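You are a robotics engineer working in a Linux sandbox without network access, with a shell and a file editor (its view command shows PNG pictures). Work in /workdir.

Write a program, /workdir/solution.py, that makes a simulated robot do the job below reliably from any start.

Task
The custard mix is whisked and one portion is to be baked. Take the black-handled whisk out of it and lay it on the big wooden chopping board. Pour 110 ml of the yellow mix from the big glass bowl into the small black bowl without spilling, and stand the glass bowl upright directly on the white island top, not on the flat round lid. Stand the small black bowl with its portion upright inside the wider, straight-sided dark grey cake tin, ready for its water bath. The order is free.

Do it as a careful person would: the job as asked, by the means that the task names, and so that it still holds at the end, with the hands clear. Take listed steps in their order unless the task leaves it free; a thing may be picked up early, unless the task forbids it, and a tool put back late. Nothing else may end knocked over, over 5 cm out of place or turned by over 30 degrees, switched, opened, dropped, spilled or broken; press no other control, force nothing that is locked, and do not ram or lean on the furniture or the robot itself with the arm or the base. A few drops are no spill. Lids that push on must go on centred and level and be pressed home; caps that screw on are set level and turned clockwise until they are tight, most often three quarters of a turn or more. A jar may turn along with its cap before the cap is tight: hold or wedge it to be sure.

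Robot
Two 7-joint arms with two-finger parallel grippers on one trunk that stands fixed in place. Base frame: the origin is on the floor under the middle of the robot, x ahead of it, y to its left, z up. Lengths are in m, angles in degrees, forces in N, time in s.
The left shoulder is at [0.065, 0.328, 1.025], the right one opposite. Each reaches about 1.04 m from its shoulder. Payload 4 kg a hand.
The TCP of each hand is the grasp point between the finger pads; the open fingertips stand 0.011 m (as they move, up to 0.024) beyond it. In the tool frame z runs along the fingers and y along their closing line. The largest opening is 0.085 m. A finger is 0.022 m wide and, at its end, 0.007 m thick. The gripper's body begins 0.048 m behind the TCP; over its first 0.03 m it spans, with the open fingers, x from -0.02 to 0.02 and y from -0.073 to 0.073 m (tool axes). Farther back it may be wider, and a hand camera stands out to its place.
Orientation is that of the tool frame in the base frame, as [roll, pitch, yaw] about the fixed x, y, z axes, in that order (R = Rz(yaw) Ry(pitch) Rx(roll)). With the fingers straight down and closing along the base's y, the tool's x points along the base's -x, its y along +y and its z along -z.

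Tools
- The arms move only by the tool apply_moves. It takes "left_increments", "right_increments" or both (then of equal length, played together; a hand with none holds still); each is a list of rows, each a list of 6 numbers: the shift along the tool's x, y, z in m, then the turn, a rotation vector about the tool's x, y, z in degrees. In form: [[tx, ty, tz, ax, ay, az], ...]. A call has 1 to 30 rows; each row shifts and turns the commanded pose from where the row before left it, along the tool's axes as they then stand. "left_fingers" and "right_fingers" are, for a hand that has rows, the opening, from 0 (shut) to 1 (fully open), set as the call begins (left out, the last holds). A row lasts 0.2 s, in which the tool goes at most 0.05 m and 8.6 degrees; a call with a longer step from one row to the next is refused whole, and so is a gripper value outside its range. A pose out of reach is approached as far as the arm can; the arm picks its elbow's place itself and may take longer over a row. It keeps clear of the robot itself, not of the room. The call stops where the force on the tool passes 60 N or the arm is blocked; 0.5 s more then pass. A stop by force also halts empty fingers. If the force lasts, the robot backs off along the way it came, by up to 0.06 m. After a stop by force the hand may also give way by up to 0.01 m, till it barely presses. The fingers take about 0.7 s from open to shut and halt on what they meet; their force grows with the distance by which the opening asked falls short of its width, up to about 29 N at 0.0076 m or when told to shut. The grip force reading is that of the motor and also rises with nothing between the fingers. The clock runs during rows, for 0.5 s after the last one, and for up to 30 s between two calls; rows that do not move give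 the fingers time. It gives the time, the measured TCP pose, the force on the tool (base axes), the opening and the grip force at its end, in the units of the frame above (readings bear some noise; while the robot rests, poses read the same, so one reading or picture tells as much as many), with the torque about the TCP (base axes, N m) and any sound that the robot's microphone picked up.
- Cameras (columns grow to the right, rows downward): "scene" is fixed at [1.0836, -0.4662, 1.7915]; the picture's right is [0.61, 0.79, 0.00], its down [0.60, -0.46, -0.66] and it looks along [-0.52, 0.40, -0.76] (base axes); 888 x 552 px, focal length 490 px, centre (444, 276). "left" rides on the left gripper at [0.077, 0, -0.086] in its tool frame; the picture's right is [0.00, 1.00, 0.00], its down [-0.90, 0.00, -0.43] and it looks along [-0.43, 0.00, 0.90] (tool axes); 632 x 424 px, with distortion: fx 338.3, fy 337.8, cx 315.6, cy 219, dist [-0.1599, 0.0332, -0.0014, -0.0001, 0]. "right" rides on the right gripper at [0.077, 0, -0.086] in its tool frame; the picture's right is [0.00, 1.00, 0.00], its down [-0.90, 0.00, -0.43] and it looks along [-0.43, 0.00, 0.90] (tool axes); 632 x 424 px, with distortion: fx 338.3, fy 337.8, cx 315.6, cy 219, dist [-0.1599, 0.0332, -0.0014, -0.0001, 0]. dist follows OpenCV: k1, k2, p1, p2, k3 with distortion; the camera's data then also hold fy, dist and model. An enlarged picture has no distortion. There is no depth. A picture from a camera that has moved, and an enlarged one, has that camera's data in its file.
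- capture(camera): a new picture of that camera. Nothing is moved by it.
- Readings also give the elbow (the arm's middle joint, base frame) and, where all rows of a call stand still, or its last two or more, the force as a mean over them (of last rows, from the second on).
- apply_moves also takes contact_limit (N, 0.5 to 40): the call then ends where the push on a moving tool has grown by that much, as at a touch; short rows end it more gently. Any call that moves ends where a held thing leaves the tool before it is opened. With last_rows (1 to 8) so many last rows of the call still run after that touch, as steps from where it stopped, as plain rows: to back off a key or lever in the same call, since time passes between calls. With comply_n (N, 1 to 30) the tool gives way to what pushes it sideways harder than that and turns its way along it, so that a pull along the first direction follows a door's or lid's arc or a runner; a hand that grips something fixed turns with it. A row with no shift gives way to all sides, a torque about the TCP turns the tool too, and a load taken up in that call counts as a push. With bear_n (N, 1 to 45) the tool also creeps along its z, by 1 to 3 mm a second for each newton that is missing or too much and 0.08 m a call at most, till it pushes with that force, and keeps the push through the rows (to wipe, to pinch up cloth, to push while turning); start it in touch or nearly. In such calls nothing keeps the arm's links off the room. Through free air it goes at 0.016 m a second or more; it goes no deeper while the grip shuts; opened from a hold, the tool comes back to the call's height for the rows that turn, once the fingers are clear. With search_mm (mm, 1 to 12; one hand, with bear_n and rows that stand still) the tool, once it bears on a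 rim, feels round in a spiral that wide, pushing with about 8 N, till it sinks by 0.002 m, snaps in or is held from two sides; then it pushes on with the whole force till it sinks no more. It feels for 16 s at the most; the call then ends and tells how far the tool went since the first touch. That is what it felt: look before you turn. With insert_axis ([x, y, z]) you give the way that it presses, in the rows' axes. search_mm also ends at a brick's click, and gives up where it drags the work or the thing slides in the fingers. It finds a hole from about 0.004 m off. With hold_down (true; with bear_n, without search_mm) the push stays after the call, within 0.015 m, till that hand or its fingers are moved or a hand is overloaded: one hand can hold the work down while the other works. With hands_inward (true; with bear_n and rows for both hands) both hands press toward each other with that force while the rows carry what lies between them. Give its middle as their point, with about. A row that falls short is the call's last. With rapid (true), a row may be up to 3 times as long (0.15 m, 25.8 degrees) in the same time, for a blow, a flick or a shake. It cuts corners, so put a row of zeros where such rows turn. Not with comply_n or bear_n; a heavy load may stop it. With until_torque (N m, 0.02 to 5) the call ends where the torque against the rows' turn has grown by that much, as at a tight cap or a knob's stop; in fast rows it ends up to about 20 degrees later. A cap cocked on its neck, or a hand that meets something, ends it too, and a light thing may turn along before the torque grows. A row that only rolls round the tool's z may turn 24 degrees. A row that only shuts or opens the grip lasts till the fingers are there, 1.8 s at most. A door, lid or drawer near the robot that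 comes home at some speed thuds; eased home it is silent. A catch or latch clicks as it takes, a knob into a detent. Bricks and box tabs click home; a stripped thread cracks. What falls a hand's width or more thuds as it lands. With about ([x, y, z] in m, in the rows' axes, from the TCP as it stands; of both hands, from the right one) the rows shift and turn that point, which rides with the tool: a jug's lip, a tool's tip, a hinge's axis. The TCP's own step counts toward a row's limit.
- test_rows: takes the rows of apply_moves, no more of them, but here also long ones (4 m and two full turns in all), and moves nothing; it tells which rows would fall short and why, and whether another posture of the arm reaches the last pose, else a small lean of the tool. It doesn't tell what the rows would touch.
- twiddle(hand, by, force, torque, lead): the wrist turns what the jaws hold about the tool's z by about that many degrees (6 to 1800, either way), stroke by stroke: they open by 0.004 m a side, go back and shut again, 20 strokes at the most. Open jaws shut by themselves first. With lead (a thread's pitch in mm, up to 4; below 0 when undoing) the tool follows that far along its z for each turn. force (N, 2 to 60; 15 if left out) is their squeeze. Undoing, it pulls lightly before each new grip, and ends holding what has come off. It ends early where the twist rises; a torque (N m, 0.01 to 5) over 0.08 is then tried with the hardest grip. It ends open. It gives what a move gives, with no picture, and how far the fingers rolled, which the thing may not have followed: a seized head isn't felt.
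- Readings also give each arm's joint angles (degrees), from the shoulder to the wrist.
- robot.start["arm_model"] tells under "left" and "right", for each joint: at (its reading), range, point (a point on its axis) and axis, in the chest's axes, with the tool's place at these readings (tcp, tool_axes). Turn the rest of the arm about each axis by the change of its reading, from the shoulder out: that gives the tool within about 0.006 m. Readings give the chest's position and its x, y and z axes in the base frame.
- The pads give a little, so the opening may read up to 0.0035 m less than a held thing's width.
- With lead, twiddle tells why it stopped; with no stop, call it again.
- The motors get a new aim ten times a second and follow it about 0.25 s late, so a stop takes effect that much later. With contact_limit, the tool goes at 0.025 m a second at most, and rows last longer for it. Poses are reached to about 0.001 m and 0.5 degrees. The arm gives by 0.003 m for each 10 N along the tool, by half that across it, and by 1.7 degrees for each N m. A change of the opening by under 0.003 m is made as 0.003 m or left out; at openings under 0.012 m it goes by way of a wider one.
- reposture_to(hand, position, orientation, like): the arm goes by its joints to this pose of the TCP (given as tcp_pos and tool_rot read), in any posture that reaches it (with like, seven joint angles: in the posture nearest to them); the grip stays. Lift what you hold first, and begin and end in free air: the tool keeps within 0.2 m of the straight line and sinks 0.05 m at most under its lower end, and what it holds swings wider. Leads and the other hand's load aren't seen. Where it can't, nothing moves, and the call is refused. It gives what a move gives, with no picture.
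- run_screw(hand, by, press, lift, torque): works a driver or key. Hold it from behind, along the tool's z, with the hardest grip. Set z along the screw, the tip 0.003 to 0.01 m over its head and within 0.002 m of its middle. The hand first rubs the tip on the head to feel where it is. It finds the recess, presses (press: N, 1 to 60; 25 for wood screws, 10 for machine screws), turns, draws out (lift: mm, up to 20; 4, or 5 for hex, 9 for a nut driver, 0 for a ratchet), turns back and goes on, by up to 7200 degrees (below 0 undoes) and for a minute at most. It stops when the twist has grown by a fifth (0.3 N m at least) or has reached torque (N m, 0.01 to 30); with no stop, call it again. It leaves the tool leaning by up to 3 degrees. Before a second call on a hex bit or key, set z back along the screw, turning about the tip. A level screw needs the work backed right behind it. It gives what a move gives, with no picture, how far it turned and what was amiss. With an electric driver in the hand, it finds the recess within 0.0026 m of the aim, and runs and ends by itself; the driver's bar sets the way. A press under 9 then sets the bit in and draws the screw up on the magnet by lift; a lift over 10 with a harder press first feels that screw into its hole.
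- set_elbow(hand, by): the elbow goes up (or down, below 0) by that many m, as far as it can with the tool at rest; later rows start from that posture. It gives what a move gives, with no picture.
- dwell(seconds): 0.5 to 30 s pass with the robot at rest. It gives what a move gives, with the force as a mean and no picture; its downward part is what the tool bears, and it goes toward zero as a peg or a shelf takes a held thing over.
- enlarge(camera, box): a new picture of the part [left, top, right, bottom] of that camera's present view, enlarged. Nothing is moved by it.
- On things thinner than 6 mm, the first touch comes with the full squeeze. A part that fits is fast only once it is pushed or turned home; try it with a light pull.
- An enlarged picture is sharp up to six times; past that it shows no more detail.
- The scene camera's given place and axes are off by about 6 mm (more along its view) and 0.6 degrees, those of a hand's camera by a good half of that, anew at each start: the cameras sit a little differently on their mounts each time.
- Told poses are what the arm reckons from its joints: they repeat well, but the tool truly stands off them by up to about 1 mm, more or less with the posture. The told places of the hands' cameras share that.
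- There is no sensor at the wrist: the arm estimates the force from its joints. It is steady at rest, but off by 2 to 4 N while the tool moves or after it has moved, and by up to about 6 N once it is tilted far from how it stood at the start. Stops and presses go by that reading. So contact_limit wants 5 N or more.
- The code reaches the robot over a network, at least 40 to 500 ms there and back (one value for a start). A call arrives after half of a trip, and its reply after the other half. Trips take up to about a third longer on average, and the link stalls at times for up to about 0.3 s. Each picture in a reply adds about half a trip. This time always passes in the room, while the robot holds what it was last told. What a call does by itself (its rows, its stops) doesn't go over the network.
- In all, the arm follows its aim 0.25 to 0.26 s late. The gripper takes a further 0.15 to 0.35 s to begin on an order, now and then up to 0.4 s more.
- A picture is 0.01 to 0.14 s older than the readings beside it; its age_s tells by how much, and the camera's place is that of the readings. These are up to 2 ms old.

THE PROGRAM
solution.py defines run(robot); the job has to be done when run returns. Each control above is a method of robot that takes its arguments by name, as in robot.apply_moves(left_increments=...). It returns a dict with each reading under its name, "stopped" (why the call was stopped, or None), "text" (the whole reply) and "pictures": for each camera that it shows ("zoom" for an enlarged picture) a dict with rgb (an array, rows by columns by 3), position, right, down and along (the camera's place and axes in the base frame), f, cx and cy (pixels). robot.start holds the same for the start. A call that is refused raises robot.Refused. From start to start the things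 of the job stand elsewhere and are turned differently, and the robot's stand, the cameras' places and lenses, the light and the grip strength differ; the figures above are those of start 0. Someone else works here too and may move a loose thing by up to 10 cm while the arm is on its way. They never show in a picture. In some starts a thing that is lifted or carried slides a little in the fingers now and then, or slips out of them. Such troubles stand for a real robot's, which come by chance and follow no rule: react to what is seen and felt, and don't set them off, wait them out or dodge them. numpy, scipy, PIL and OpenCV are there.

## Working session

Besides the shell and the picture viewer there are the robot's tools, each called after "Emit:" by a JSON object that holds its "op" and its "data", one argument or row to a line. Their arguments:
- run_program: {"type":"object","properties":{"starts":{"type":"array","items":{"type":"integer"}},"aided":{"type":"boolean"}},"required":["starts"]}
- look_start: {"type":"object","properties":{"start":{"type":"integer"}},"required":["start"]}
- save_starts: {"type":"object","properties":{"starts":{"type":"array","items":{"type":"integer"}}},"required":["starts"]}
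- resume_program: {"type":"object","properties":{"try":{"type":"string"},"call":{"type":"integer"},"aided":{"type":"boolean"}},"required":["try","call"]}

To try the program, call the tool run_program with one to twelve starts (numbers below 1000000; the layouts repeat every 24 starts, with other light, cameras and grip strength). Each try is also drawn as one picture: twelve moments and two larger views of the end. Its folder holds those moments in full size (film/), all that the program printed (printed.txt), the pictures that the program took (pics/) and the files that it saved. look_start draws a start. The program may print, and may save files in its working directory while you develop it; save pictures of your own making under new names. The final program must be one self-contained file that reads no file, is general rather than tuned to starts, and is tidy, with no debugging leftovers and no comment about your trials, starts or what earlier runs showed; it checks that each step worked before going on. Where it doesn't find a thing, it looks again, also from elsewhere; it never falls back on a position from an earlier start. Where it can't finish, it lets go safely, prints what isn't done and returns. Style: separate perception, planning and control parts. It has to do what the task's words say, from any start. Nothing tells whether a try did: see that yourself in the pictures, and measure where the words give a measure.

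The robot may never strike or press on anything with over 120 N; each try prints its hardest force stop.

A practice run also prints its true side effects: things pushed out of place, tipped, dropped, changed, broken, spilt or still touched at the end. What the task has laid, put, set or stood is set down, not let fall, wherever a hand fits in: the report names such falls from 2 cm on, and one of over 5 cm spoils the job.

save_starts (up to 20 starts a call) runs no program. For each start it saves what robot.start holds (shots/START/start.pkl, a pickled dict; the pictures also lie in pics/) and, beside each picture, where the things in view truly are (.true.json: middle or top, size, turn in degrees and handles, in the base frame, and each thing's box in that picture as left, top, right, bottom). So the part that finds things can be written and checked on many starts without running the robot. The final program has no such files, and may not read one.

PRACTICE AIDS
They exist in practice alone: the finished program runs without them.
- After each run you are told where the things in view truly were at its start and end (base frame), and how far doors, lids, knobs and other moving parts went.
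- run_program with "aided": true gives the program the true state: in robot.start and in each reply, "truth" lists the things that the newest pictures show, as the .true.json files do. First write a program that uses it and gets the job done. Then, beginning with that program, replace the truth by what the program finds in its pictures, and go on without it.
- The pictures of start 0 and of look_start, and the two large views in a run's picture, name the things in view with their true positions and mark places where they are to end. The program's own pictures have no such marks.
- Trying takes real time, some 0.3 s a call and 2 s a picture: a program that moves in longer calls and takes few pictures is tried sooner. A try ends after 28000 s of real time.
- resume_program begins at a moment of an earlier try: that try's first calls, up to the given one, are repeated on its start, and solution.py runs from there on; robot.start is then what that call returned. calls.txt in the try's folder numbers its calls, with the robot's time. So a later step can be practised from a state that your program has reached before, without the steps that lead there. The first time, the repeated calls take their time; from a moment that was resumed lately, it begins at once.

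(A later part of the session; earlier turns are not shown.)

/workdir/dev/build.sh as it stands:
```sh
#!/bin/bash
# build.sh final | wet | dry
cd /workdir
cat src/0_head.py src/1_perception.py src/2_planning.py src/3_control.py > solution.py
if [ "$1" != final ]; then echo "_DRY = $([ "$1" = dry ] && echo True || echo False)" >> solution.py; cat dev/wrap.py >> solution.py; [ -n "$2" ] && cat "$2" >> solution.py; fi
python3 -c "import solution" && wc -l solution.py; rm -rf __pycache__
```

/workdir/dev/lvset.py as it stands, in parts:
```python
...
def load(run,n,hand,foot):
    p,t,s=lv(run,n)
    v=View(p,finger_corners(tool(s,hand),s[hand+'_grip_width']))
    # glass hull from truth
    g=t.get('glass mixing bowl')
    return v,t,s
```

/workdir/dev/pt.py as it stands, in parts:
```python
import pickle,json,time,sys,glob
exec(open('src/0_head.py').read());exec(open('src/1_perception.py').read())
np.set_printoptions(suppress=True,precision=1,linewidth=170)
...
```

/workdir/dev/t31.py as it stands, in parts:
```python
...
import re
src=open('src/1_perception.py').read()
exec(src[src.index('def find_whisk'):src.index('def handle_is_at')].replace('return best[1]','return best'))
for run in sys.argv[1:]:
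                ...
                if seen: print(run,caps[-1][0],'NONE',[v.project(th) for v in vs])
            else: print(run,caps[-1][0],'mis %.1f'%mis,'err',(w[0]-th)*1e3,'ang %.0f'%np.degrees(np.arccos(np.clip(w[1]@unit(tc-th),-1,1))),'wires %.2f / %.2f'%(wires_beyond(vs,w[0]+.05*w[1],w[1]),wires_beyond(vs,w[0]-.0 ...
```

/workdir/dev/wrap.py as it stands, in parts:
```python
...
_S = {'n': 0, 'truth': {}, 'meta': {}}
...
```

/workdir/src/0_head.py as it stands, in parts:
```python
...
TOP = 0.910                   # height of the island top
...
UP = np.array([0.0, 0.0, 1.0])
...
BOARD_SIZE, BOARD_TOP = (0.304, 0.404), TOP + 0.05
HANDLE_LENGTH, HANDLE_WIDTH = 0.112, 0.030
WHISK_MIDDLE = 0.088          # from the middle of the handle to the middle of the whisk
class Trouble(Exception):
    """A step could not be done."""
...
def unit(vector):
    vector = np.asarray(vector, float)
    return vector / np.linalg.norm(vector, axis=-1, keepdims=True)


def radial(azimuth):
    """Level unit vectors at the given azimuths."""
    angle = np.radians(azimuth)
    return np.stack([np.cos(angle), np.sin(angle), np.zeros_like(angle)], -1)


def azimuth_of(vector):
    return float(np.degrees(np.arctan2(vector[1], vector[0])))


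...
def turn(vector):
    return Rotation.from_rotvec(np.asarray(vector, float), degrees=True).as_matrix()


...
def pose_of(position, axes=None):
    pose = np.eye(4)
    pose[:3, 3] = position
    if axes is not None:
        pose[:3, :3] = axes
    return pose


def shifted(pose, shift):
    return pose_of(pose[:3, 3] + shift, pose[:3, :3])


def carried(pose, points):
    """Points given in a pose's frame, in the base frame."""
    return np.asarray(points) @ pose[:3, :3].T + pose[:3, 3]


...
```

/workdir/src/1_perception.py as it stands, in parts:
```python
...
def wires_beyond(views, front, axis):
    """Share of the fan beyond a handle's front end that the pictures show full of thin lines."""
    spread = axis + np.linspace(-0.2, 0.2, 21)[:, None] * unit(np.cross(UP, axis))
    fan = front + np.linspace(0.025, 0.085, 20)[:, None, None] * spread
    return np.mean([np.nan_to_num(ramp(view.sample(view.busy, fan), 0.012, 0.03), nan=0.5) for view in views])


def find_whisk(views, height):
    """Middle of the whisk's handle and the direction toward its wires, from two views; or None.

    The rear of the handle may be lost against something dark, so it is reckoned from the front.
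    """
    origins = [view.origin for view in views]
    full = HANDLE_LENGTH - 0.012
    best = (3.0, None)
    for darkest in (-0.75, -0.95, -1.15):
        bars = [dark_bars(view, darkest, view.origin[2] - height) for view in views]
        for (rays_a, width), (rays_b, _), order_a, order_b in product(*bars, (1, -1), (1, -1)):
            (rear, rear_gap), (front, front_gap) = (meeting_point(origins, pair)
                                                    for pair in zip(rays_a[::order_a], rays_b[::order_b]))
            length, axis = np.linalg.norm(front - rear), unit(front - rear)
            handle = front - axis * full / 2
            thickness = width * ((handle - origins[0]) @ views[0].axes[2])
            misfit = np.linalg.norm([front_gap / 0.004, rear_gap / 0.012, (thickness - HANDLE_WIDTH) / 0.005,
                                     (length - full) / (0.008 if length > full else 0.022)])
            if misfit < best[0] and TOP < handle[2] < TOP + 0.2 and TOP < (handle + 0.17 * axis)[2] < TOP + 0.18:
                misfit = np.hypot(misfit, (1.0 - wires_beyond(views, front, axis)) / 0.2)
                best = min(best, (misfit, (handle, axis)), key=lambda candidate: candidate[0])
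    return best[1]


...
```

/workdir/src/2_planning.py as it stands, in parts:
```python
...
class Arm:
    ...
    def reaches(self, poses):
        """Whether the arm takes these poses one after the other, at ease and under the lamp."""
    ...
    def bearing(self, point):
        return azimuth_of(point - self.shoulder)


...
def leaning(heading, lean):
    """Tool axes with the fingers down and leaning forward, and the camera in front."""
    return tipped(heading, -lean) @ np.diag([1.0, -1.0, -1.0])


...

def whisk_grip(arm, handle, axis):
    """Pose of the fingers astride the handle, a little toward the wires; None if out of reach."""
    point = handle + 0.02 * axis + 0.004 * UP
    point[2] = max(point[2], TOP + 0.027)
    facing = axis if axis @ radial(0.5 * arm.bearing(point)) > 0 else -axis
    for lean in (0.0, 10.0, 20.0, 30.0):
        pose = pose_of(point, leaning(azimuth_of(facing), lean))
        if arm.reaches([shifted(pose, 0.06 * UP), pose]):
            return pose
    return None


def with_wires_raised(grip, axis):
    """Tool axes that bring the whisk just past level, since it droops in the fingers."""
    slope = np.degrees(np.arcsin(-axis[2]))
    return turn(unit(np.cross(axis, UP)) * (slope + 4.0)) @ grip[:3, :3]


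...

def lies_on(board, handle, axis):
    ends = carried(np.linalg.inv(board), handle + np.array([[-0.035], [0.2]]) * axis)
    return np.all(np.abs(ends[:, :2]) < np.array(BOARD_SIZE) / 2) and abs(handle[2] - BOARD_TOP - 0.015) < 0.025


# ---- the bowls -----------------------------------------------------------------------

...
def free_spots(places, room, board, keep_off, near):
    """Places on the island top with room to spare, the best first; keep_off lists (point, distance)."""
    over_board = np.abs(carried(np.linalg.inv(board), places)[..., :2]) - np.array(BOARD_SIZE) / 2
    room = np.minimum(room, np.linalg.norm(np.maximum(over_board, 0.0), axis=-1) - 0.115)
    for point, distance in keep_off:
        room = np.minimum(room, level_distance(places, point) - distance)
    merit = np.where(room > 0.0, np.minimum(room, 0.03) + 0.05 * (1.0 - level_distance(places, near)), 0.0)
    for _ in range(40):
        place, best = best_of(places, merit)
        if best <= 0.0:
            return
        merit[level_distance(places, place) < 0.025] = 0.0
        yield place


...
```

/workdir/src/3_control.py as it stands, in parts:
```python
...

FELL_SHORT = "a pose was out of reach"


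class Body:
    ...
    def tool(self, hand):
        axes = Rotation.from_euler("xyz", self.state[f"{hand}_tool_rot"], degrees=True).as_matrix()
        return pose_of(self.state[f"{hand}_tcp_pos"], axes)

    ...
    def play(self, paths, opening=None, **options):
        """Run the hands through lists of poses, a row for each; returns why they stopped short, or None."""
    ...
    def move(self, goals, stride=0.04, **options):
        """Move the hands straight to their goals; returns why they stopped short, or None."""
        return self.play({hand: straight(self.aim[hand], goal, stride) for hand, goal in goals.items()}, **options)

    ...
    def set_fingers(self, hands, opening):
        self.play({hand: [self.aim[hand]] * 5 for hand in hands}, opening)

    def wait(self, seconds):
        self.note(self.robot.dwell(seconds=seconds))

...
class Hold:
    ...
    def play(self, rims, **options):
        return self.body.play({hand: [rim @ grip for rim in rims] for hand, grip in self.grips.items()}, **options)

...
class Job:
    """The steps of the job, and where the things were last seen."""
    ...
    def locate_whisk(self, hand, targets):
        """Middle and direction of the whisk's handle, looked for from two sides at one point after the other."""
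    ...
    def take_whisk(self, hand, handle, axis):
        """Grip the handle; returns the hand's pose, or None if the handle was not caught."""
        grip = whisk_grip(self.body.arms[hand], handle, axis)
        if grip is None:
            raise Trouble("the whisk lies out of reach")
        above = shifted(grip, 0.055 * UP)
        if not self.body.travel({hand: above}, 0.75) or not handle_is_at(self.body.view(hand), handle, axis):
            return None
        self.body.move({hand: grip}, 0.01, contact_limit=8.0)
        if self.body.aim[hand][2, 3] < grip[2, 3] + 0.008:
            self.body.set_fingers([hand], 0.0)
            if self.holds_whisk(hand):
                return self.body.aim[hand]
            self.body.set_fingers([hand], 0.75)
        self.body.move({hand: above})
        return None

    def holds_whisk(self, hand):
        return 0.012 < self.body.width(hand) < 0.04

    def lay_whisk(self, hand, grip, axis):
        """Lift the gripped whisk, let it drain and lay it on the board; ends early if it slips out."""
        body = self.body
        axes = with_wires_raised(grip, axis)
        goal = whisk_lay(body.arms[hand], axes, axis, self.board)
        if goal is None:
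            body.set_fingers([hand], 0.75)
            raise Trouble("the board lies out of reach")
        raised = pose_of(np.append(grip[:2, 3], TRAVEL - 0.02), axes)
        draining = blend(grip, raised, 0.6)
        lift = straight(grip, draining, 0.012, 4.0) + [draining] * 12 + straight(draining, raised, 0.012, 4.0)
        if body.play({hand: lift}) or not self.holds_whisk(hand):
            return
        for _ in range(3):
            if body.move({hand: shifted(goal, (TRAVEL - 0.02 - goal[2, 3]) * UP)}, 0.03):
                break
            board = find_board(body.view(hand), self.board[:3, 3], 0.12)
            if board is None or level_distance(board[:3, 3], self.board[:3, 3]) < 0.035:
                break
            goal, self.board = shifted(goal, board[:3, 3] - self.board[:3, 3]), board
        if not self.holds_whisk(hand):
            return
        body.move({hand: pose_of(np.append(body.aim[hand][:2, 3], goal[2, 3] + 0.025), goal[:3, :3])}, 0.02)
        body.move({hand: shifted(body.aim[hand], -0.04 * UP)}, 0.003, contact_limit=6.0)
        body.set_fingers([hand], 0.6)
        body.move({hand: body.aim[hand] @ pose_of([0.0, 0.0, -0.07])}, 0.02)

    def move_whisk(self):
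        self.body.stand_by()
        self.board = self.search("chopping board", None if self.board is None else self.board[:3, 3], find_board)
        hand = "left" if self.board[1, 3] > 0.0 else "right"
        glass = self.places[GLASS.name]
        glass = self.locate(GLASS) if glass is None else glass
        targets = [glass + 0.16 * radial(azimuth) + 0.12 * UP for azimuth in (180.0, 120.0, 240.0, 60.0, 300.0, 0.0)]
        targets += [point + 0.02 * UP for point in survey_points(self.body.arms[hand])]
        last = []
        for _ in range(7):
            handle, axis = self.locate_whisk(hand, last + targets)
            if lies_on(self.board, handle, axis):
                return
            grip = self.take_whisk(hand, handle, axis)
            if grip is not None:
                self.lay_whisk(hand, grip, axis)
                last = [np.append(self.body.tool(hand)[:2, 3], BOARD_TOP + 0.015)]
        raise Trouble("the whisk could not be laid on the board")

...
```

```bash
cd /workdir; sed -e "s/.replace('return best\[1\]','return best')/.replace('return best[1]','return best').replace('(misfit, (handle, axis))','(misfit, (handle, axis, darkest, np.array([front_gap,rear_gap,thickness,length])*1e3, [round(float(np.nanmedian(v.sample(v.light,handle+np.linspace(-.03,.04,15)[:,None]*axis))),2) for v in views]))')/" -e "s/'%.2fs'%dt/w[2:]/" dev/t31.py > dev/t33.py; python3 dev/t33.py $(cd runs; ls -d 013_* ) | grep -v NONE | cut -c1-190
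```

```text
013_start0 10 mis 0.6 err [2.6 0.3 0.5] ang 0 wires 0.91 / 0.39 (-0.95, array([  0.4,   0.7,  31.2, 102.8]), [-1.16, -1.26])
013_start0 25 mis 1.7 err [-0.8  2.3 -4.8] ang 7 wires 0.90 / 0.11 (-0.95, array([ 4.2,  1. , 36.4, 97.8]), [-1.53, -1.86])
013_start1 10 mis 1.2 err [ 1.4  1.5 -0.3] ang 1 wires 0.77 / 0.27 (-0.95, array([  1. ,   0.2,  31. , 102.9]), [-1.16, -1.19])
013_start1 25 mis 1.6 err [-3.   1.   0.4] ang 2 wires 0.87 / 0.05 (-1.15, array([ 2.9,  0.9, 36.6, 95.5]), [-1.79, -1.59])
013_start10 10 mis 2.6 err [-0.6  0.7 -5.7] ang 2 wires 0.79 / 0.28 (-0.95, array([  9.6,   0.3,  31.8, 100.4]), [-1.09, -1.21])
013_start10 25 mis 1.9 err [-1.9 -0.6 -5.2] ang 2 wires 0.91 / 0.09 (-1.15, array([ 4.3,  0.1, 37.6, 95.6]), [-1.81, -1.72])
013_start11 10 mis 1.0 err [ 3.   0.9 -4.4] ang 1 wires 0.84 / 0.33 (-0.95, array([  1.1,   0.7,  31.6, 102.9]), [-1.13, -1.15])
013_start11 25 mis 1.6 err [-109.6 -201.   -63.7] ang 146 wires 0.71 / 0.05 (-0.75, array([  1.6,   1.7,  28. , 102.5]), [-1.15, -1.26])
013_start2 10 mis 1.4 err [ 4.3  2.9 -3.7] ang 1 wires 0.74 / 0.34 (-0.95, array([  1.3,   0.9,  32. , 102.4]), [-1.17, -1.13])
013_start2 25 mis 1.8 err [-1.1  1.1 -1.7] ang 1 wires 0.87 / 0.07 (-1.15, array([ 3.7,  1. , 36.7, 95. ]), [-1.84, -1.74])
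013_start3 10 mis 1.0 err [9.6 3.  4.6] ang 1 wires 0.91 / 0.33 (-0.75, array([  2.3,   1. ,  32.4, 103.9]), [-1.05, -1.22])
013_start3 25 mis 1.8 err [ 5.6 -2.1  3.2] ang 1 wires 0.86 / 0.06 (-1.15, array([ 4.2,  0.2, 36.4, 98.2]), [-1.75, -1.65])
013_start4 10 mis 1.3 err [-2.2  3.9 -3.3] ang 1 wires 0.76 / 0.40 (-0.95, array([  0.8,   1.1,  30.7, 103.2]), [-1.14, -1.21])
013_start5 10 mis 0.8 err [ 1.2 -5.9 -2.4] ang 0 wires 0.85 / 0.41 (-0.95, array([  0.7,   0.3,  30.9, 102.2]), [-1.16, -1.24])
013_start5 25 mis 1.3 err [-5.3 -7.1 -1.8] ang 3 wires 0.92 / 0.10 (-1.15, array([ 2.5,  0.2, 35.2, 96.5]), [-1.72, -1.58])
013_start6 10 mis 1.6 err [7.2 6.2 1.1] ang 0 wires 0.77 / 0.32 (-0.75, array([  1.2,   0.5,  34.8, 105. ]), [-1.1, -1.04])
013_start6 25 mis 2.0 err [2.2 3.8 2.7] ang 1 wires 0.83 / 0.07 (-1.15, array([ 2.1,  0.3, 38.9, 95.5]), [-1.79, -1.65])
013_start7 10 mis 1.0 err [ 2.2 -1.6  2.8] ang 1 wires 0.84 / 0.34 (-0.75, array([  1.1,   1.5,  32.1, 103.7]), [-1.06, -1.19])
013_start7 25 mis 1.6 err [-3.1 -3.8  2.4] ang 2 wires 0.91 / 0.11 (-1.15, array([ 4.3,  0.5, 35.2, 97. ]), [-1.7, -1.58])
013_start8 10 mis 1.6 err [0.8 1.2 1.9] ang 2 wires 0.79 / 0.29 (-0.95, array([  4.3,   0.3,  32.5, 103.3]), [-1.15, -1.19])
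013_start9 10 mis 1.1 err [ 6.6  0.  -1.1] ang 0 wires 0.90 / 0.26 (-0.75, array([  1.1,   0.2,  32.9, 105.1]), [-1.09, -1.17])
013_start9 25 mis 1.9 err [-0.2  0.5 -4. ] ang 7 wires 0.90 / 0.14 (-0.95, array([ 4.7,  0.4, 37.1, 96.4]), [-1.56, -1.88])
```

```bash
cd /workdir; python3 - <<'E'
s=open('src/1_perception.py').read()
s=s.replace("0.012, 0.03), nan=0.5) for view in views])","0.012, 0.03), nan=0.2) for view in views])")
old=s[s.index("            if misfit < best[0] and TOP < handle[2]"):s.index("    return best[1]\n\n\ndef handle_is_at")]
new='''            heights = np.array([handle[2], handle[2] + 0.17 * axis[2]]) - TOP
            if misfit < best[0] and 0.006 < heights.min() and heights.max() < 0.2:
                misfit = np.hypot(misfit, max(0.0, 0.85 - wires_beyond(views, front, axis)) / 0.1)
                best = min(best, (misfit, (handle, axis)), key=lambda candidate: candidate[0])
'''
s=s.replace(old,new)
open('src/1_perception.py','w').write(s)
s=open('src/0_head.py').read()
s=s.replace("HANDLE_LENGTH, HANDLE_WIDTH = 0.112, 0.030","HANDLE_LENGTH, HANDLE_WIDTH = 0.112, 0.033")
open('src/0_head.py','w').write(s)
E
grep -n HANDLE_WIDTH src/*; python3 dev/t31.py $(cd runs; ls -d 013_* 010_*) | grep -v NONE | cut -c1-100 | sort -k4 -n | tail -8;  python3 dev/t31.py $(cd runs; ls -d 013_* 010_*) | grep -c -v NONE; cat dev/resume.py dev/x3.py
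```

```text
src/0_head.py:44:HANDLE_LENGTH, HANDLE_WIDTH = 0.112, 0.033
src/1_perception.py:462:            misfit = np.linalg.norm([front_gap / 0.004, rear_gap / 0.012, (thickness - HANDLE_WIDTH) / 0.005,
013_start11 25 mis 1.3 err [-1.6 -1.7 -5.7] ang 2 wires 0.93 / 0.08 0.35s
013_start3 25 mis 1.3 err [ 5.6 -2.1  3.2] ang 1 wires 0.86 / 0.06 0.39s
013_start6 25 mis 1.3 err [2.2 3.8 2.7] ang 1 wires 0.83 / 0.07 0.32s
013_start8 10 mis 1.3 err [0.8 1.2 1.9] ang 2 wires 0.79 / 0.16 0.38s
010_start6 25 mis 1.4 err [2.6 3.4 1.9] ang 1 wires 0.86 / 0.08 0.32s
013_start10 25 mis 1.4 err [-1.9 -0.6 -5.2] ang 2 wires 0.91 / 0.09 0.32s
013_start9 25 mis 1.4 err [-0.2  0.5 -4. ] ang 7 wires 0.90 / 0.13 0.32s
013_start10 10 mis 2.3 err [  9.3   1.1 -13.5] ang 4 wires 0.81 / 0.12 0.40s
38
_ARM = {'left': {'at': [45.94, -3.41, 18.44, 78.02, 1.1, 105.19, 152.8], 'range': [[-175.0, 175.0], [-126.0, 126.0], [-175.0, 175.0], [2.0, 145.0], [-175.0, 175.0], [-117.0, 117.0], [-175.0, 175.0]], 'point': [[0.06, 0.33, -0.1284], [0.0639, 0.3337, 0.0], [0.0598, 0.3472, 0.21], [0.0481, 0.3505, 0.4201], [0.224, 0.2528, 0.4749], [0.3148, 0.2058, 0.5027], [0.3147, 0.2056, 0.3353]], 'axis': [[0.0, 0.0, -1.0], [0.7187, 0.6954, 0.0], [-0.0413, 0.0427, 0.9982], [0.4623, 0.8865, -0.0188], [0.8579, -0.4418, 0.2624], [0.4579, 0.889, -0.0003], [0.0003, -0.0005, -1.0]], 'slides': [False, False, False, False, False, False, False], 'tcp': [0.3148, 0.2055, 0.1932], 'tool_axes': [[-1.0, 0.0009, -0.0003], [0.0009, 1.0, -0.0005], [0.0003, -0.0005, -1.0]]}, 'right': {'at': [25.88, 23.57, -36.54, 48.14, 14.81, 111.75, 125.54], 'range': [[-175.0, 175.0], [-126.0, 126.0], [-175.0, 175.0], [2.0, 145.0], [-175.0, 175.0], [-117.0, 117.0], [-175.0, 175.0]], 'point': [[0.06, -0.33, -0.1284], [0.0623, -0.3348, 0.0], [0.1408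, -0.3039, 0.1928], [0.2111, -0.264, 0.3872], [0.3183, -0.1036, 0.4663], [0.3754, -0.0236, 0.5058], [0.3753, -0.0231, 0.3383]], 'axis': [[0.0, 0.0, 1.0], [-0.4365, 0.8997, 0.0], [-0.3598, -0.1745, -0.9166], [-0.8417, 0.4847, 0.2381], [-0.54, -0.7548, -0.3724], [-0.8135, 0.5815, 0.0009], [-0.0005, -0.0022, 1.0]], 'slides': [False, False, False, False, False, False, False], 'tcp': [0.3754, -0.0228, 0.1963], 'tool_axes': [[-1.0, 0.0004, -0.0005], [0.0004, 1.0, 0.0022], [0.0005, 0.0022, -1.0]]}}

def resumed(fn):
    def run(robot):
        import contextlib
        st = dict(robot.dwell(seconds=0.5)); st.setdefault('arm_model', _ARM); st['pictures'] = {c: robot.capture(camera=c)['pictures'][c] for c in ('scene', 'left', 'right')}
        with open('log.txt', 'w', buffering=1) as fh, contextlib.redirect_stdout(fh):
            p = _Proxy(robot); p.start = st; _S['state'] = st
            try: fn(p)
            except Exception: print(_tb.format_exc())
    return run
_hv = Hold.view
def _v(self, camera, box=None):
    if self.vessel is BLACK and camera == 'scene':
        for h in self.hands: _hv(self, h)
    return _hv(self, camera, box)
Hold.view = _v
```

```bash
cd /workdir; python3 - <<'E'
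s=open('src/2_planning.py').read()
a=s.index('def whisk_grip'); b=s.index('def with_wires_raised')
s=s[:a]+'''def over_board(board, points):
    return np.all(np.abs(carried(np.linalg.inv(board), points)[..., :2]) < np.array(BOARD_SIZE) / 2)


def lies_on(board, handle, axis):
    return over_board(board, handle + np.outer([-0.035, 0.2], axis)) and abs(handle[2] - BOARD_TOP - 0.015) < 0.025


def whisk_grip(arm, handle, axis, board):
    """Pose of the fingers astride the handle, a little toward the wires; None if out of reach."""
    point = handle + 0.02 * axis + 0.004 * UP
    point[2] = max(point[2], (BOARD_TOP if over_board(board, point) else TOP) + 0.026)
    facing = axis if axis @ radial(0.5 * arm.bearing(point)) > 0 else -axis
    rising = np.degrees(np.arcsin(max(facing[2], 0.0)))
    for lean in rising + np.array([0.0, 10.0, -10.0, 20.0, 30.0]):
        pose = pose_of(point, leaning(azimuth_of(facing), lean))
        if arm.reaches([shifted(pose, 0.06 * UP), pose]):
            return pose
    return None


'''+s[b:]
a=s.index('def lies_on(board, handle, axis):\n    ends'); b=s.index('# ---- the bowls')
s=s[:a]+s[b:]
s=s.replace("    over_board = np.abs(carried(np.linalg.inv(board), places)[..., :2]) - np.array(BOARD_SIZE) / 2\n    room = np.minimum(room, np.linalg.norm(np.maximum(over_board, 0.0), axis=-1) - 0.115)",
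"    off_board = np.abs(carried(np.linalg.inv(board), places)[..., :2]) - np.array(BOARD_SIZE) / 2\n    room = np.minimum(room, np.linalg.norm(np.maximum(off_board, 0.0), axis=-1) - 0.115)")
open('src/2_planning.py','w').write(s)
s=open('src/3_control.py').read()
s=s.replace("whisk_grip(self.body.arms[hand], handle, axis)","whisk_grip(self.body.arms[hand], handle, axis, self.board)")
s=s.replace('"""Lift the gripped whisk, let it drain and lay it on the board; ends early if it slips out."""','"""Lift the gripped whisk, let it drain and lay it on the board; tells whether it was held to the end."""')
s=s.replace("""        if body.play({hand: lift}) or not self.holds_whisk(hand):
            return
""","""        if body.play({hand: lift}) and not self.holds_whisk(hand):
            return False
""")
s=s.replace("""        if not self.holds_whisk(hand):
            return
        body.move({hand: pose_of(np.append(body.aim[hand][:2, 3], goal[2, 3] + 0.025), goal[:3, :3])}, 0.02)
        body.move({hand: shifted(body.aim[hand], -0.04 * UP)}, 0.003, contact_limit=6.0)
        body.set_fingers([hand], 0.6)
        body.move({hand: body.aim[hand] @ pose_of([0.0, 0.0, -0.07])}, 0.02)
""","""        over = pose_of(np.append(body.aim[hand][:2, 3], goal[2, 3] + 0.025), goal[:3, :3])
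        if self.holds_whisk(hand):
            body.move({hand: over}, 0.02)
        if not self.holds_whisk(hand):
            return False
        body.move({hand: shifted(over, -0.04 * UP)}, 0.003, contact_limit=6.0)
        body.set_fingers([hand], 0.6)
        body.move({hand: body.aim[hand] @ pose_of([0.0, 0.0, -0.07])}, 0.02)
        return True
""")
a=s.index("        last = []\n"); b=s.index("    # ---- the bowls ----")
s=s[:a]+'''        likely, laid = [], False
        for tries_left in range(7, -1, -1):
            handle, axis = self.locate_whisk(hand, likely + targets)
            if lies_on(self.board, handle, axis) and (laid or tries_left < 2):
                return
            grip = self.take_whisk(hand, handle, axis) if tries_left else None
            if grip is not None:
                laid = self.lay_whisk(hand, grip, axis)
                below = np.append(self.body.tool(hand)[:2, 3], BOARD_TOP + 0.015)
                likely = [below + [x, y, 0.0] for x, y in ([(0.0, 0.0)] if laid else []) + AROUND]
        raise Trouble("the whisk could not be laid on the board")

'''+s[b:]
s=s.replace('FELL_SHORT = "a pose was out of reach"\n','FELL_SHORT = "a pose was out of reach"\nAROUND = [(-0.08, 0.0), (0.03, 0.0), (-0.16, 0.0), (-0.06, -0.2), (-0.06, 0.2), (0.14, 0.0)]    # where to look next\n')
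open('src/3_control.py','w').write(s)
E
cat > dev/mk_keys.py <<'E'
import pickle,glob,re
K={}
for f in glob.glob('shots/*/start.pkl'):
    s=pickle.load(open(f,'rb')); K[tuple(s['left_tcp_pos'])]=int(f.split('/')[1])
open('dev/keys.py','w').write('_KEYS = %r\ndef _which(robot): return _KEYS.get(tuple(robot.start["left_tcp_pos"]), -1)\n'%K); print(sorted(K.values()))
E
python3 dev/mk_keys.py
cat dev/keys.py > dev/x4.py; cat >> dev/x4.py <<'E'
_V = {0:(.045,0,15),1:(.045,0,0),2:(.045,.02,0),3:(.045,.035,0),4:(.045,.02,15),5:(.045,.035,15),6:(.045,.03,-8),7:(.09,.03,0),8:(.09,0,33),9:(.07,.04,10),10:(.03,.02,0),11:(.09,.04,20)}
_lay = Job.lay_whisk
def _l(self, hand, grip, axis):
    if _S.get('dropped'): return _lay(self, hand, grip, axis)
    _S['dropped'] = True
    rise, fwd, rot = _V[_S['start']]; print('RESULT variant', rise, fwd, rot)
    goal = pose_of(grip[:3, 3] + rise * UP + fwd * radial(azimuth_of(axis)), turn(unit(np.cross(axis, UP)) * rot) @ grip[:3, :3])
    self.body.move({hand: goal}, 0.012); self.body.set_fingers([hand], 0.5); self.body.wait(1.0)
    print('RESULT after', _S['truth'].get('whisk'))
    return False
Job.lay_whisk = _l
Job.pour_portion = Job.check_glass = Job.stand_in_tin = lambda self: None
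_r2 = run
def run(robot):
    _S['start'] = _which(robot); _r2(robot)
E
dev/build.sh dry dev/x4.py
```

```text
[0, 1, 2, 3, 4, 5, 6, 7, 8, 9, 10, 11]
1669 solution.py
```

Emit:
{"op": "run_program", "data": {
  "starts": [0,1,2,3,4,5,6,7,8,9,10,11],
  "aided": true
}}

```text
start 0: the program ran to its end; ended at 74 s after 31 calls; force stops 0; side effects: whisk was dropped, not set down; whisk was let fall 6 cm into its place; picture: runs/014_start0/film.png
truly, at the start (base frame, m): whisk middle [0.572, 0.028, 0.999], turned 11.0 degrees; big chopping board top [0.612, -0.322, 0.959], turned 90.0 degrees; glass mixing bowl middle [0.647, 0.038, 0.96], turned 90.0 degrees; black bowl middle [0.466, 0.264, 0.945], turned -165.0 degrees; island top [0.83, 0.02, 0.91], turned 90.0 degrees; cake tin top [0.74, 0.31, 0.914], turned 90.0 degrees; bowl lid middle [0.632, 0.036, 0.915], turned 90.0 degrees; chopping board middle [0.612, -0.322, 0.935], turned 89.0 degrees
truly, at the end (base frame, m): whisk middle [0.591, 0.032, 0.996], turned 8.0 degrees; big chopping board top [0.612, -0.322, 0.959], turned 90.0 degrees; glass mixing bowl middle [0.647, 0.038, 0.96], turned 90.0 degrees; black bowl middle [0.466, 0.264, 0.945], turned -165.0 degrees; island top [0.83, 0.02, 0.91], turned 90.0 degrees; cake tin top [0.74, 0.31, 0.914], turned 90.0 degrees; chopping board middle [0.612, -0.322, 0.935], turned 89.0 degrees; sieve middle [0.675, 0.531, 0.932], turned -153.0 degrees; cake tin middle [0.74, 0.31, 0.947], turned 90.0 degrees
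truly, parts that move: kitchen timer dial turns from 0 (shut) to 355 (open) degrees: 0 at the start, 0 to 0 on the way, 0 at the end
RESULT variant 0.045 0 15
RESULT after ([0.59, 0.031, 0.996], 25, [[0.509, 0.019, 1.032]])
RESULT trouble at call 30 the board lies out of reach
Stopped: the board lies out of reach.
Not done: the whisk is not on the board; the portion is not poured; the glass bowl does not stand on the island top; the black bowl does not stand in the cake tin

start 1: the program ran to its end; ended at 71 s after 27 calls; force stops 0; side effects: whisk was let fall 4 cm into its place; picture: runs/014_start1/film.png
truly, at the start (base frame, m): whisk middle [0.522, 0.028, 0.999], turned 11.0 degrees; big chopping board top [0.562, -0.322, 0.959], turned 90.0 degrees; glass mixing bowl middle [0.597, 0.038, 0.96], turned 90.0 degrees; black bowl middle [0.409, 0.253, 0.945], turned 170.0 degrees; island top [0.78, 0.02, 0.91], turned 90.0 degrees; cake tin top [0.69, 0.31, 0.914], turned 90.0 degrees; bowl lid middle [0.582, 0.036, 0.915], turned 90.0 degrees; chopping board middle [0.562, -0.322, 0.935], turned 89.0 degrees; cake tin middle [0.69, 0.31, 0.947], turned 90.0 degrees; sieve middle [0.625, 0.531, 0.932], turned -153.0 degrees
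truly, at the end (base frame, m): whisk middle [0.455, 0.022, 0.999], turned 14.0 degrees; big chopping board top [0.562, -0.322, 0.959], turned 90.0 degrees; glass mixing bowl middle [0.597, 0.038, 0.96], turned 90.0 degrees; black bowl middle [0.409, 0.253, 0.945], turned 170.0 degrees; island top [0.78, 0.02, 0.91], turned 90.0 degrees; cake tin top [0.69, 0.31, 0.914], turned 90.0 degrees; chopping board middle [0.562, -0.322, 0.935], turned 89.0 degrees; sieve middle [0.625, 0.531, 0.932], turned -153.0 degrees; cake tin middle [0.69, 0.31, 0.947], turned 90.0 degrees
truly, parts that move: kitchen timer dial turns from 0 (shut) to 355 (open) degrees: 0 at the start, 0 to 0 on the way, 0 at the end
RESULT variant 0.045 0 0
RESULT after ([0.457, 0.019, 0.999], 35, [[0.385, 0.0, 0.948]])
RESULT trouble at call 26 the board lies out of reach
Stopped: the board lies out of reach.
Not done: the whisk is not on the board; the portion is not poured; the glass bowl does not stand on the island top; the black bowl does not stand in the cake tin

start 2: the program ran to its end; ended at 168 s after 84 calls; force stops 0; side effects: none; picture: runs/014_start2/film.png
truly, at the start (base frame, m): whisk middle [0.522, 0.078, 0.999], turned 11.0 degrees; big chopping board top [0.562, -0.272, 0.959], turned 90.0 degrees; glass mixing bowl middle [0.597, 0.088, 0.96], turned 90.0 degrees; black bowl middle [0.445, 0.319, 0.945], turned -98.0 degrees; island top [0.78, 0.07, 0.91], turned 90.0 degrees; cake tin top [0.69, 0.36, 0.914], turned 90.0 degrees; bowl lid middle [0.582, 0.086, 0.915], turned 90.0 degrees; chopping board middle [0.562, -0.272, 0.935], turned 89.0 degrees
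truly, at the end (base frame, m): whisk middle [0.552, -0.27, 0.983], turned -59.0 degrees; big chopping board top [0.562, -0.272, 0.959], turned 90.0 degrees; glass mixing bowl middle [0.6, 0.086, 0.96], turned 82.0 degrees; black bowl middle [0.445, 0.319, 0.945], turned -98.0 degrees; island top [0.78, 0.07, 0.91], turned 90.0 degrees; cake tin top [0.69, 0.36, 0.914], turned 90.0 degrees; chopping board middle [0.562, -0.272, 0.935], turned 89.0 degrees; sieve middle [0.625, 0.581, 0.932], turned -153.0 degrees; cake tin middle [0.69, 0.36, 0.947], turned 90.0 degrees; measuring jug middle [0.617, -0.538, 0.969], turned -5.0 degrees
truly, parts that move: kitchen timer dial turns from 0 (shut) to 355 (open) degrees: 0 at the start, 0 to 0 on the way, 0 at the end
RESULT variant 0.045 0.02 0
RESULT after ([0.548, 0.076, 0.999], 31, [[0.463, 0.063, 1.027]])

start 3: the program ran to its end; ended at 119 s after 62 calls; force stops 0; side effects: none; picture: runs/014_start3/film.png
truly, at the start (base frame, m): whisk middle [0.472, -0.022, 0.999], turned 11.0 degrees; big chopping board top [0.512, -0.372, 0.959], turned 90.0 degrees; glass mixing bowl middle [0.547, -0.012, 0.96], turned 90.0 degrees; black bowl middle [0.372, 0.205, 0.945], turned -174.0 degrees; island top [0.73, -0.03, 0.91], turned 90.0 degrees; cake tin top [0.64, 0.26, 0.914], turned 90.0 degrees; bowl lid middle [0.532, -0.014, 0.915], turned 90.0 degrees; chopping board middle [0.512, -0.372, 0.935], turned 89.0 degrees; cake tin middle [0.64, 0.26, 0.947], turned 90.0 degrees; sieve middle [0.575, 0.481, 0.932], turned -153.0 degrees
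truly, at the end (base frame, m): whisk middle [0.513, -0.372, 0.983], turned -56.0 degrees; big chopping board top [0.512, -0.372, 0.959], turned 90.0 degrees; glass mixing bowl middle [0.547, -0.012, 0.96], turned 90.0 degrees; black bowl middle [0.372, 0.205, 0.945], turned -174.0 degrees; island top [0.73, -0.03, 0.91], turned 90.0 degrees; cake tin top [0.64, 0.26, 0.914], turned 90.0 degrees; chopping board middle [0.512, -0.372, 0.935], turned 89.0 degrees; sieve middle [0.575, 0.481, 0.932], turned -153.0 degrees; cake tin middle [0.64, 0.26, 0.947], turned 90.0 degrees; bowl lid middle [0.532, -0.014, 0.915], turned 90.0 degrees; spent vanilla pod middle [0.724, -0.301, 0.912], turned 94.0 degrees
truly, parts that move: kitchen timer dial turns from 0 (shut) to 355 (open) degrees: 0 at the start, 0 to 0 on the way, 0 at the end
RESULT variant 0.045 0.035 0
RESULT after ([0.493, -0.023, 0.997], 28, [[0.41, -0.035, 1.03]])

start 4: the program ran to its end; ended at 99 s after 51 calls; force stops 0; side effects: whisk was dropped, not set down; whisk was let fall 6 cm into its place; picture: runs/014_start4/film.png
truly, at the start (base frame, m): whisk middle [0.572, 0.028, 0.999], turned 11.0 degrees; big chopping board top [0.612, -0.322, 0.959], turned 90.0 degrees; glass mixing bowl middle [0.647, 0.038, 0.96], turned 90.0 degrees; black bowl middle [0.469, 0.247, 0.945], turned -176.0 degrees; island top [0.83, 0.02, 0.91], turned 90.0 degrees; cake tin top [0.74, 0.31, 0.914], turned 90.0 degrees; bowl lid middle [0.632, 0.036, 0.915], turned 90.0 degrees; chopping board middle [0.612, -0.322, 0.935], turned 89.0 degrees; cake tin middle [0.74, 0.31, 0.947], turned 90.0 degrees; sieve middle [0.675, 0.531, 0.932], turned -153.0 degrees
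truly, at the end (base frame, m): whisk middle [0.595, 0.029, 0.997], turned 6.0 degrees; big chopping board top [0.612, -0.322, 0.959], turned 90.0 degrees; glass mixing bowl middle [0.65, 0.039, 0.96], turned 83.0 degrees; black bowl middle [0.469, 0.247, 0.945], turned -176.0 degrees; island top [0.83, 0.02, 0.91], turned 90.0 degrees; cake tin top [0.74, 0.31, 0.914], turned 90.0 degrees; chopping board middle [0.612, -0.322, 0.935], turned 89.0 degrees; sieve middle [0.675, 0.531, 0.932], turned -153.0 degrees; cake tin middle [0.74, 0.31, 0.947], turned 90.0 degrees
truly, parts that move: kitchen timer dial turns from 0 (shut) to 355 (open) degrees: 0 at the start, 0 to 0 on the way, 0 at the end
RESULT variant 0.045 0.02 15
RESULT after ([0.593, 0.029, 0.997], 23, [[0.51, 0.017, 1.03]])
RESULT trouble at call 50 the board lies out of reach
Stopped: the board lies out of reach.
Not done: the whisk is not on the board; the portion is not poured; the glass bowl does not stand on the island top; the black bowl does not stand in the cake tin

start 5: the program ran to its end; ended at 122 s after 61 calls; force stops 0; side effects: none; picture: runs/014_start5/film.png
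truly, at the start (base frame, m): whisk middle [0.522, -0.022, 0.999], turned 11.0 degrees; big chopping board top [0.562, -0.372, 0.959], turned 90.0 degrees; glass mixing bowl middle [0.597, -0.012, 0.96], turned 90.0 degrees; black bowl middle [0.399, 0.203, 0.945], turned 91.0 degrees; island top [0.78, -0.03, 0.91], turned 90.0 degrees; cake tin top [0.69, 0.26, 0.914], turned 90.0 degrees; bowl lid middle [0.582, -0.014, 0.915], turned 90.0 degrees; chopping board middle [0.562, -0.372, 0.935], turned 89.0 degrees
truly, at the end (base frame, m): whisk middle [0.555, -0.379, 0.983], turned -57.0 degrees; big chopping board top [0.562, -0.372, 0.959], turned 90.0 degrees; glass mixing bowl middle [0.597, -0.012, 0.96], turned 90.0 degrees; black bowl middle [0.399, 0.203, 0.945], turned 91.0 degrees; island top [0.78, -0.03, 0.91], turned 90.0 degrees; cake tin top [0.69, 0.26, 0.914], turned 90.0 degrees; chopping board middle [0.562, -0.372, 0.935], turned 89.0 degrees; sieve middle [0.625, 0.481, 0.932], turned -153.0 degrees; cake tin middle [0.69, 0.26, 0.947], turned 90.0 degrees; bowl lid middle [0.582, -0.014, 0.915], turned 90.0 degrees
truly, parts that move: kitchen timer dial turns from 0 (shut) to 355 (open) degrees: 0 at the start, 0 to 0 on the way, 0 at the end
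RESULT variant 0.045 0.035 15
RESULT after ([0.547, -0.022, 0.998], 21, [[0.463, -0.038, 1.027]])

start 6: the program ran to its end; ended at 131 s after 61 calls; force stops 0; side effects: none; picture: runs/014_start6/film.png
truly, at the start (base frame, m): whisk middle [0.472, 0.028, 0.999], turned 11.0 degrees; big chopping board top [0.512, -0.322, 0.959], turned 90.0 degrees; glass mixing bowl middle [0.547, 0.038, 0.96], turned 90.0 degrees; black bowl middle [0.348, 0.252, 0.945], turned 93.0 degrees; island top [0.73, 0.02, 0.91], turned 90.0 degrees; cake tin top [0.64, 0.31, 0.914], turned 90.0 degrees; bowl lid middle [0.532, 0.036, 0.915], turned 90.0 degrees; chopping board middle [0.512, -0.322, 0.935], turned 89.0 degrees; cake tin middle [0.64, 0.31, 0.947], turned 90.0 degrees
truly, at the end (base frame, m): whisk middle [0.515, -0.317, 0.983], turned -57.0 degrees; big chopping board top [0.512, -0.322, 0.959], turned 90.0 degrees; glass mixing bowl middle [0.547, 0.038, 0.96], turned 90.0 degrees; black bowl middle [0.348, 0.252, 0.945], turned 93.0 degrees; island top [0.73, 0.02, 0.91], turned 90.0 degrees; cake tin top [0.64, 0.31, 0.914], turned 90.0 degrees; chopping board middle [0.512, -0.322, 0.935], turned 89.0 degrees; sieve middle [0.575, 0.532, 0.932], turned -153.0 degrees; cake tin middle [0.64, 0.31, 0.947], turned 90.0 degrees; bowl lid middle [0.532, 0.036, 0.915], turned 90.0 degrees; measuring jug middle [0.567, -0.588, 0.969], turned -5.0 degrees; spent vanilla pod middle [0.724, -0.251, 0.912], turned 94.0 degrees
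truly, parts that move: kitchen timer dial turns from 0 (shut) to 355 (open) degrees: 0 at the start, 0 to 0 on the way, 0 at the end
RESULT variant 0.045 0.03 -8
RESULT after ([0.498, 0.028, 0.999], 37, [[0.413, 0.015, 1.027]])

start 7: the program ran to its end; ended at 123 s after 62 calls; force stops 0; side effects: none; picture: runs/014_start7/film.png
truly, at the start (base frame, m): whisk middle [0.522, 0.078, 0.999], turned 11.0 degrees; big chopping board top [0.562, -0.272, 0.959], turned 90.0 degrees; glass mixing bowl middle [0.597, 0.088, 0.96], turned 90.0 degrees; black bowl middle [0.417, 0.322, 0.945], turned 102.0 degrees; island top [0.78, 0.07, 0.91], turned 90.0 degrees; cake tin top [0.69, 0.36, 0.914], turned 90.0 degrees; bowl lid middle [0.582, 0.086, 0.915], turned 90.0 degrees; chopping board middle [0.562, -0.272, 0.935], turned 89.0 degrees
truly, at the end (base frame, m): whisk middle [0.564, -0.271, 0.983], turned -58.0 degrees; big chopping board top [0.562, -0.272, 0.959], turned 90.0 degrees; glass mixing bowl middle [0.597, 0.088, 0.96], turned 90.0 degrees; black bowl middle [0.417, 0.322, 0.945], turned 102.0 degrees; island top [0.78, 0.07, 0.91], turned 90.0 degrees; cake tin top [0.69, 0.36, 0.914], turned 90.0 degrees; chopping board middle [0.562, -0.272, 0.935], turned 89.0 degrees; sieve middle [0.625, 0.581, 0.932], turned -153.0 degrees; cake tin middle [0.69, 0.36, 0.947], turned 90.0 degrees; measuring jug middle [0.617, -0.538, 0.969], turned -5.0 degrees
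truly, parts that move: kitchen timer dial turns from 0 (shut) to 355 (open) degrees: 0 at the start, 0 to 0 on the way, 0 at the end
RESULT variant 0.09 0.03 0
RESULT after ([0.547, 0.079, 0.998], 19, [[0.462, 0.066, 1.028]])

start 8: the program ran to its end; ended at 141 s after 91 calls; force stops 0; side effects: whisk was dropped, not set down; picture: runs/014_start8/film.png
truly, at the start (base frame, m): whisk middle [0.472, 0.028, 0.999], turned 11.0 degrees; big chopping board top [0.512, -0.322, 0.959], turned 90.0 degrees; glass mixing bowl middle [0.547, 0.038, 0.96], turned 90.0 degrees; black bowl middle [0.417, 0.262, 0.945], turned 167.0 degrees; island top [0.73, 0.02, 0.91], turned 90.0 degrees; cake tin top [0.64, 0.31, 0.914], turned 90.0 degrees; bowl lid middle [0.532, 0.036, 0.915], turned 90.0 degrees; chopping board middle [0.512, -0.322, 0.935], turned 89.0 degrees; cake tin middle [0.64, 0.31, 0.947], turned 90.0 degrees
truly, at the end (base frame, m): whisk middle [0.32, 0.104, 0.928], turned 43.0 degrees; big chopping board top [0.512, -0.322, 0.959], turned 90.0 degrees; glass mixing bowl middle [0.547, 0.038, 0.96], turned 90.0 degrees; black bowl middle [0.417, 0.262, 0.945], turned 167.0 degrees; island top [0.73, 0.02, 0.91], turned 90.0 degrees; cake tin top [0.64, 0.31, 0.914], turned 90.0 degrees; chopping board middle [0.512, -0.322, 0.935], turned 89.0 degrees; sieve middle [0.575, 0.531, 0.932], turned -153.0 degrees; cake tin middle [0.64, 0.31, 0.947], turned 90.0 degrees; bowl lid middle [0.532, 0.036, 0.915], turned 90.0 degrees; measuring jug middle [0.567, -0.588, 0.969], turned -5.0 degrees; spent vanilla pod middle [0.724, -0.251, 0.912], turned 94.0 degrees
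truly, parts that move: kitchen timer dial turns from 0 (shut) to 355 (open) degrees: 0 at the start, 0 to 0 on the way, 0 at the end; torch gas knob turns from 0 (shut) to 90 (open) degrees: 0 at the start, 0 to 0 on the way, 0 at the end
RESULT variant 0.09 0 33
RESULT after ([0.32, 0.104, 0.928], 28, [[0.254, 0.042, 0.918]])
RESULT trouble at call 89 the whisk was not found
Stopped: the whisk was not found.
Not done: the whisk is not on the board; the portion is not poured; the glass bowl does not stand on the island top; the black bowl does not stand in the cake tin

start 9: the program ran to its end; ended at 109 s after 51 calls; force stops 0; side effects: whisk was dropped, not set down; whisk was let fall 8 cm into its place; picture: runs/014_start9/film.png
truly, at the start (base frame, m): whisk middle [0.572, 0.028, 0.999], turned 11.0 degrees; big chopping board top [0.612, -0.322, 0.959], turned 90.0 degrees; glass mixing bowl middle [0.647, 0.038, 0.96], turned 90.0 degrees; black bowl middle [0.486, 0.27, 0.945], turned 90.0 degrees; island top [0.83, 0.02, 0.91], turned 90.0 degrees; cake tin top [0.74, 0.31, 0.914], turned 90.0 degrees; bowl lid middle [0.632, 0.036, 0.915], turned 90.0 degrees; chopping board middle [0.612, -0.322, 0.935], turned 89.0 degrees
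truly, at the end (base frame, m): whisk middle [0.596, 0.03, 0.998], turned 9.0 degrees; big chopping board top [0.612, -0.322, 0.959], turned 90.0 degrees; glass mixing bowl middle [0.648, 0.038, 0.96], turned 86.0 degrees; black bowl middle [0.486, 0.27, 0.945], turned 90.0 degrees; island top [0.83, 0.02, 0.91], turned 90.0 degrees; cake tin top [0.74, 0.31, 0.914], turned 90.0 degrees; chopping board middle [0.612, -0.322, 0.935], turned 89.0 degrees; sieve middle [0.675, 0.531, 0.932], turned -153.0 degrees; cake tin middle [0.74, 0.31, 0.947], turned 90.0 degrees
truly, parts that move: kitchen timer dial turns from 0 (shut) to 355 (open) degrees: 0 at the start, 0 to 0 on the way, 0 at the end
RESULT variant 0.07 0.04 10
RESULT after ([0.596, 0.03, 0.998], 20, [[0.512, 0.016, 1.028]])
RESULT trouble at call 50 the board lies out of reach
Stopped: the board lies out of reach.
Not done: the whisk is not on the board; the portion is not poured; the glass bowl does not stand on the island top; the black bowl does not stand in the cake tin

start 10: the program ran to its end; ended at 97 s after 51 calls; force stops 0; side effects: whisk was let fall 3 cm into its place; picture: runs/014_start10/film.png
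truly, at the start (base frame, m): whisk middle [0.572, 0.028, 0.999], turned 11.0 degrees; big chopping board top [0.612, -0.322, 0.959], turned 90.0 degrees; glass mixing bowl middle [0.647, 0.038, 0.96], turned 90.0 degrees; black bowl middle [0.527, 0.268, 0.945], turned 168.0 degrees; island top [0.83, 0.02, 0.91], turned 90.0 degrees; cake tin top [0.74, 0.31, 0.914], turned 90.0 degrees; bowl lid middle [0.632, 0.036, 0.915], turned 90.0 degrees
truly, at the end (base frame, m): whisk middle [0.596, 0.024, 0.997], turned 8.0 degrees; big chopping board top [0.612, -0.322, 0.959], turned 90.0 degrees; glass mixing bowl middle [0.649, 0.035, 0.96], turned 83.0 degrees; black bowl middle [0.527, 0.268, 0.945], turned 168.0 degrees; island top [0.83, 0.02, 0.91], turned 90.0 degrees; cake tin top [0.74, 0.31, 0.914], turned 90.0 degrees; chopping board middle [0.612, -0.322, 0.935], turned 89.0 degrees; sieve middle [0.675, 0.532, 0.932], turned -153.0 degrees; cake tin middle [0.74, 0.31, 0.947], turned 90.0 degrees
truly, parts that move: kitchen timer dial turns from 0 (shut) to 355 (open) degrees: 0 at the start, 0 to 0 on the way, 0 at the end
RESULT variant 0.03 0.02 0
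RESULT after ([0.595, 0.027, 0.998], 24, [[0.512, 0.013, 1.029]])
RESULT trouble at call 50 the board lies out of reach
Stopped: the board lies out of reach.
Not done: the whisk is not on the board; the portion is not poured; the glass bowl does not stand on the island top; the black bowl does not stand in the cake tin

start 11: the program ran to its end; ended at 118 s after 61 calls; force stops 0; side effects: none; picture: runs/014_start11/film.png
truly, at the start (base frame, m): whisk middle [0.522, 0.028, 0.999], turned 11.0 degrees; big chopping board top [0.562, -0.322, 0.959], turned 90.0 degrees; glass mixing bowl middle [0.597, 0.038, 0.96], turned 90.0 degrees; black bowl middle [0.407, 0.255, 0.945], turned 173.0 degrees; island top [0.78, 0.02, 0.91], turned 90.0 degrees; cake tin top [0.69, 0.31, 0.914], turned 90.0 degrees; bowl lid middle [0.582, 0.036, 0.915], turned 90.0 degrees; cake tin middle [0.69, 0.31, 0.947], turned 90.0 degrees; sieve middle [0.625, 0.532, 0.932], turned -153.0 degrees
truly, at the end (base frame, m): whisk middle [0.552, -0.324, 0.983], turned -59.0 degrees; big chopping board top [0.562, -0.322, 0.959], turned 90.0 degrees; glass mixing bowl middle [0.598, 0.038, 0.96], turned 90.0 degrees; black bowl middle [0.407, 0.255, 0.945], turned 173.0 degrees; island top [0.78, 0.02, 0.91], turned 90.0 degrees; cake tin top [0.69, 0.31, 0.914], turned 90.0 degrees; chopping board middle [0.562, -0.322, 0.935], turned 89.0 degrees; sieve middle [0.625, 0.532, 0.932], turned -153.0 degrees; cake tin middle [0.69, 0.31, 0.947], turned 90.0 degrees
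truly, parts that move: kitchen timer dial turns from 0 (shut) to 355 (open) degrees: 0 at the start, 0 to 0 on the way, 0 at the end
RESULT variant 0.09 0.04 20
RESULT after ([0.54, 0.03, 0.996], 25, [[0.459, 0.016, 1.032]])
```

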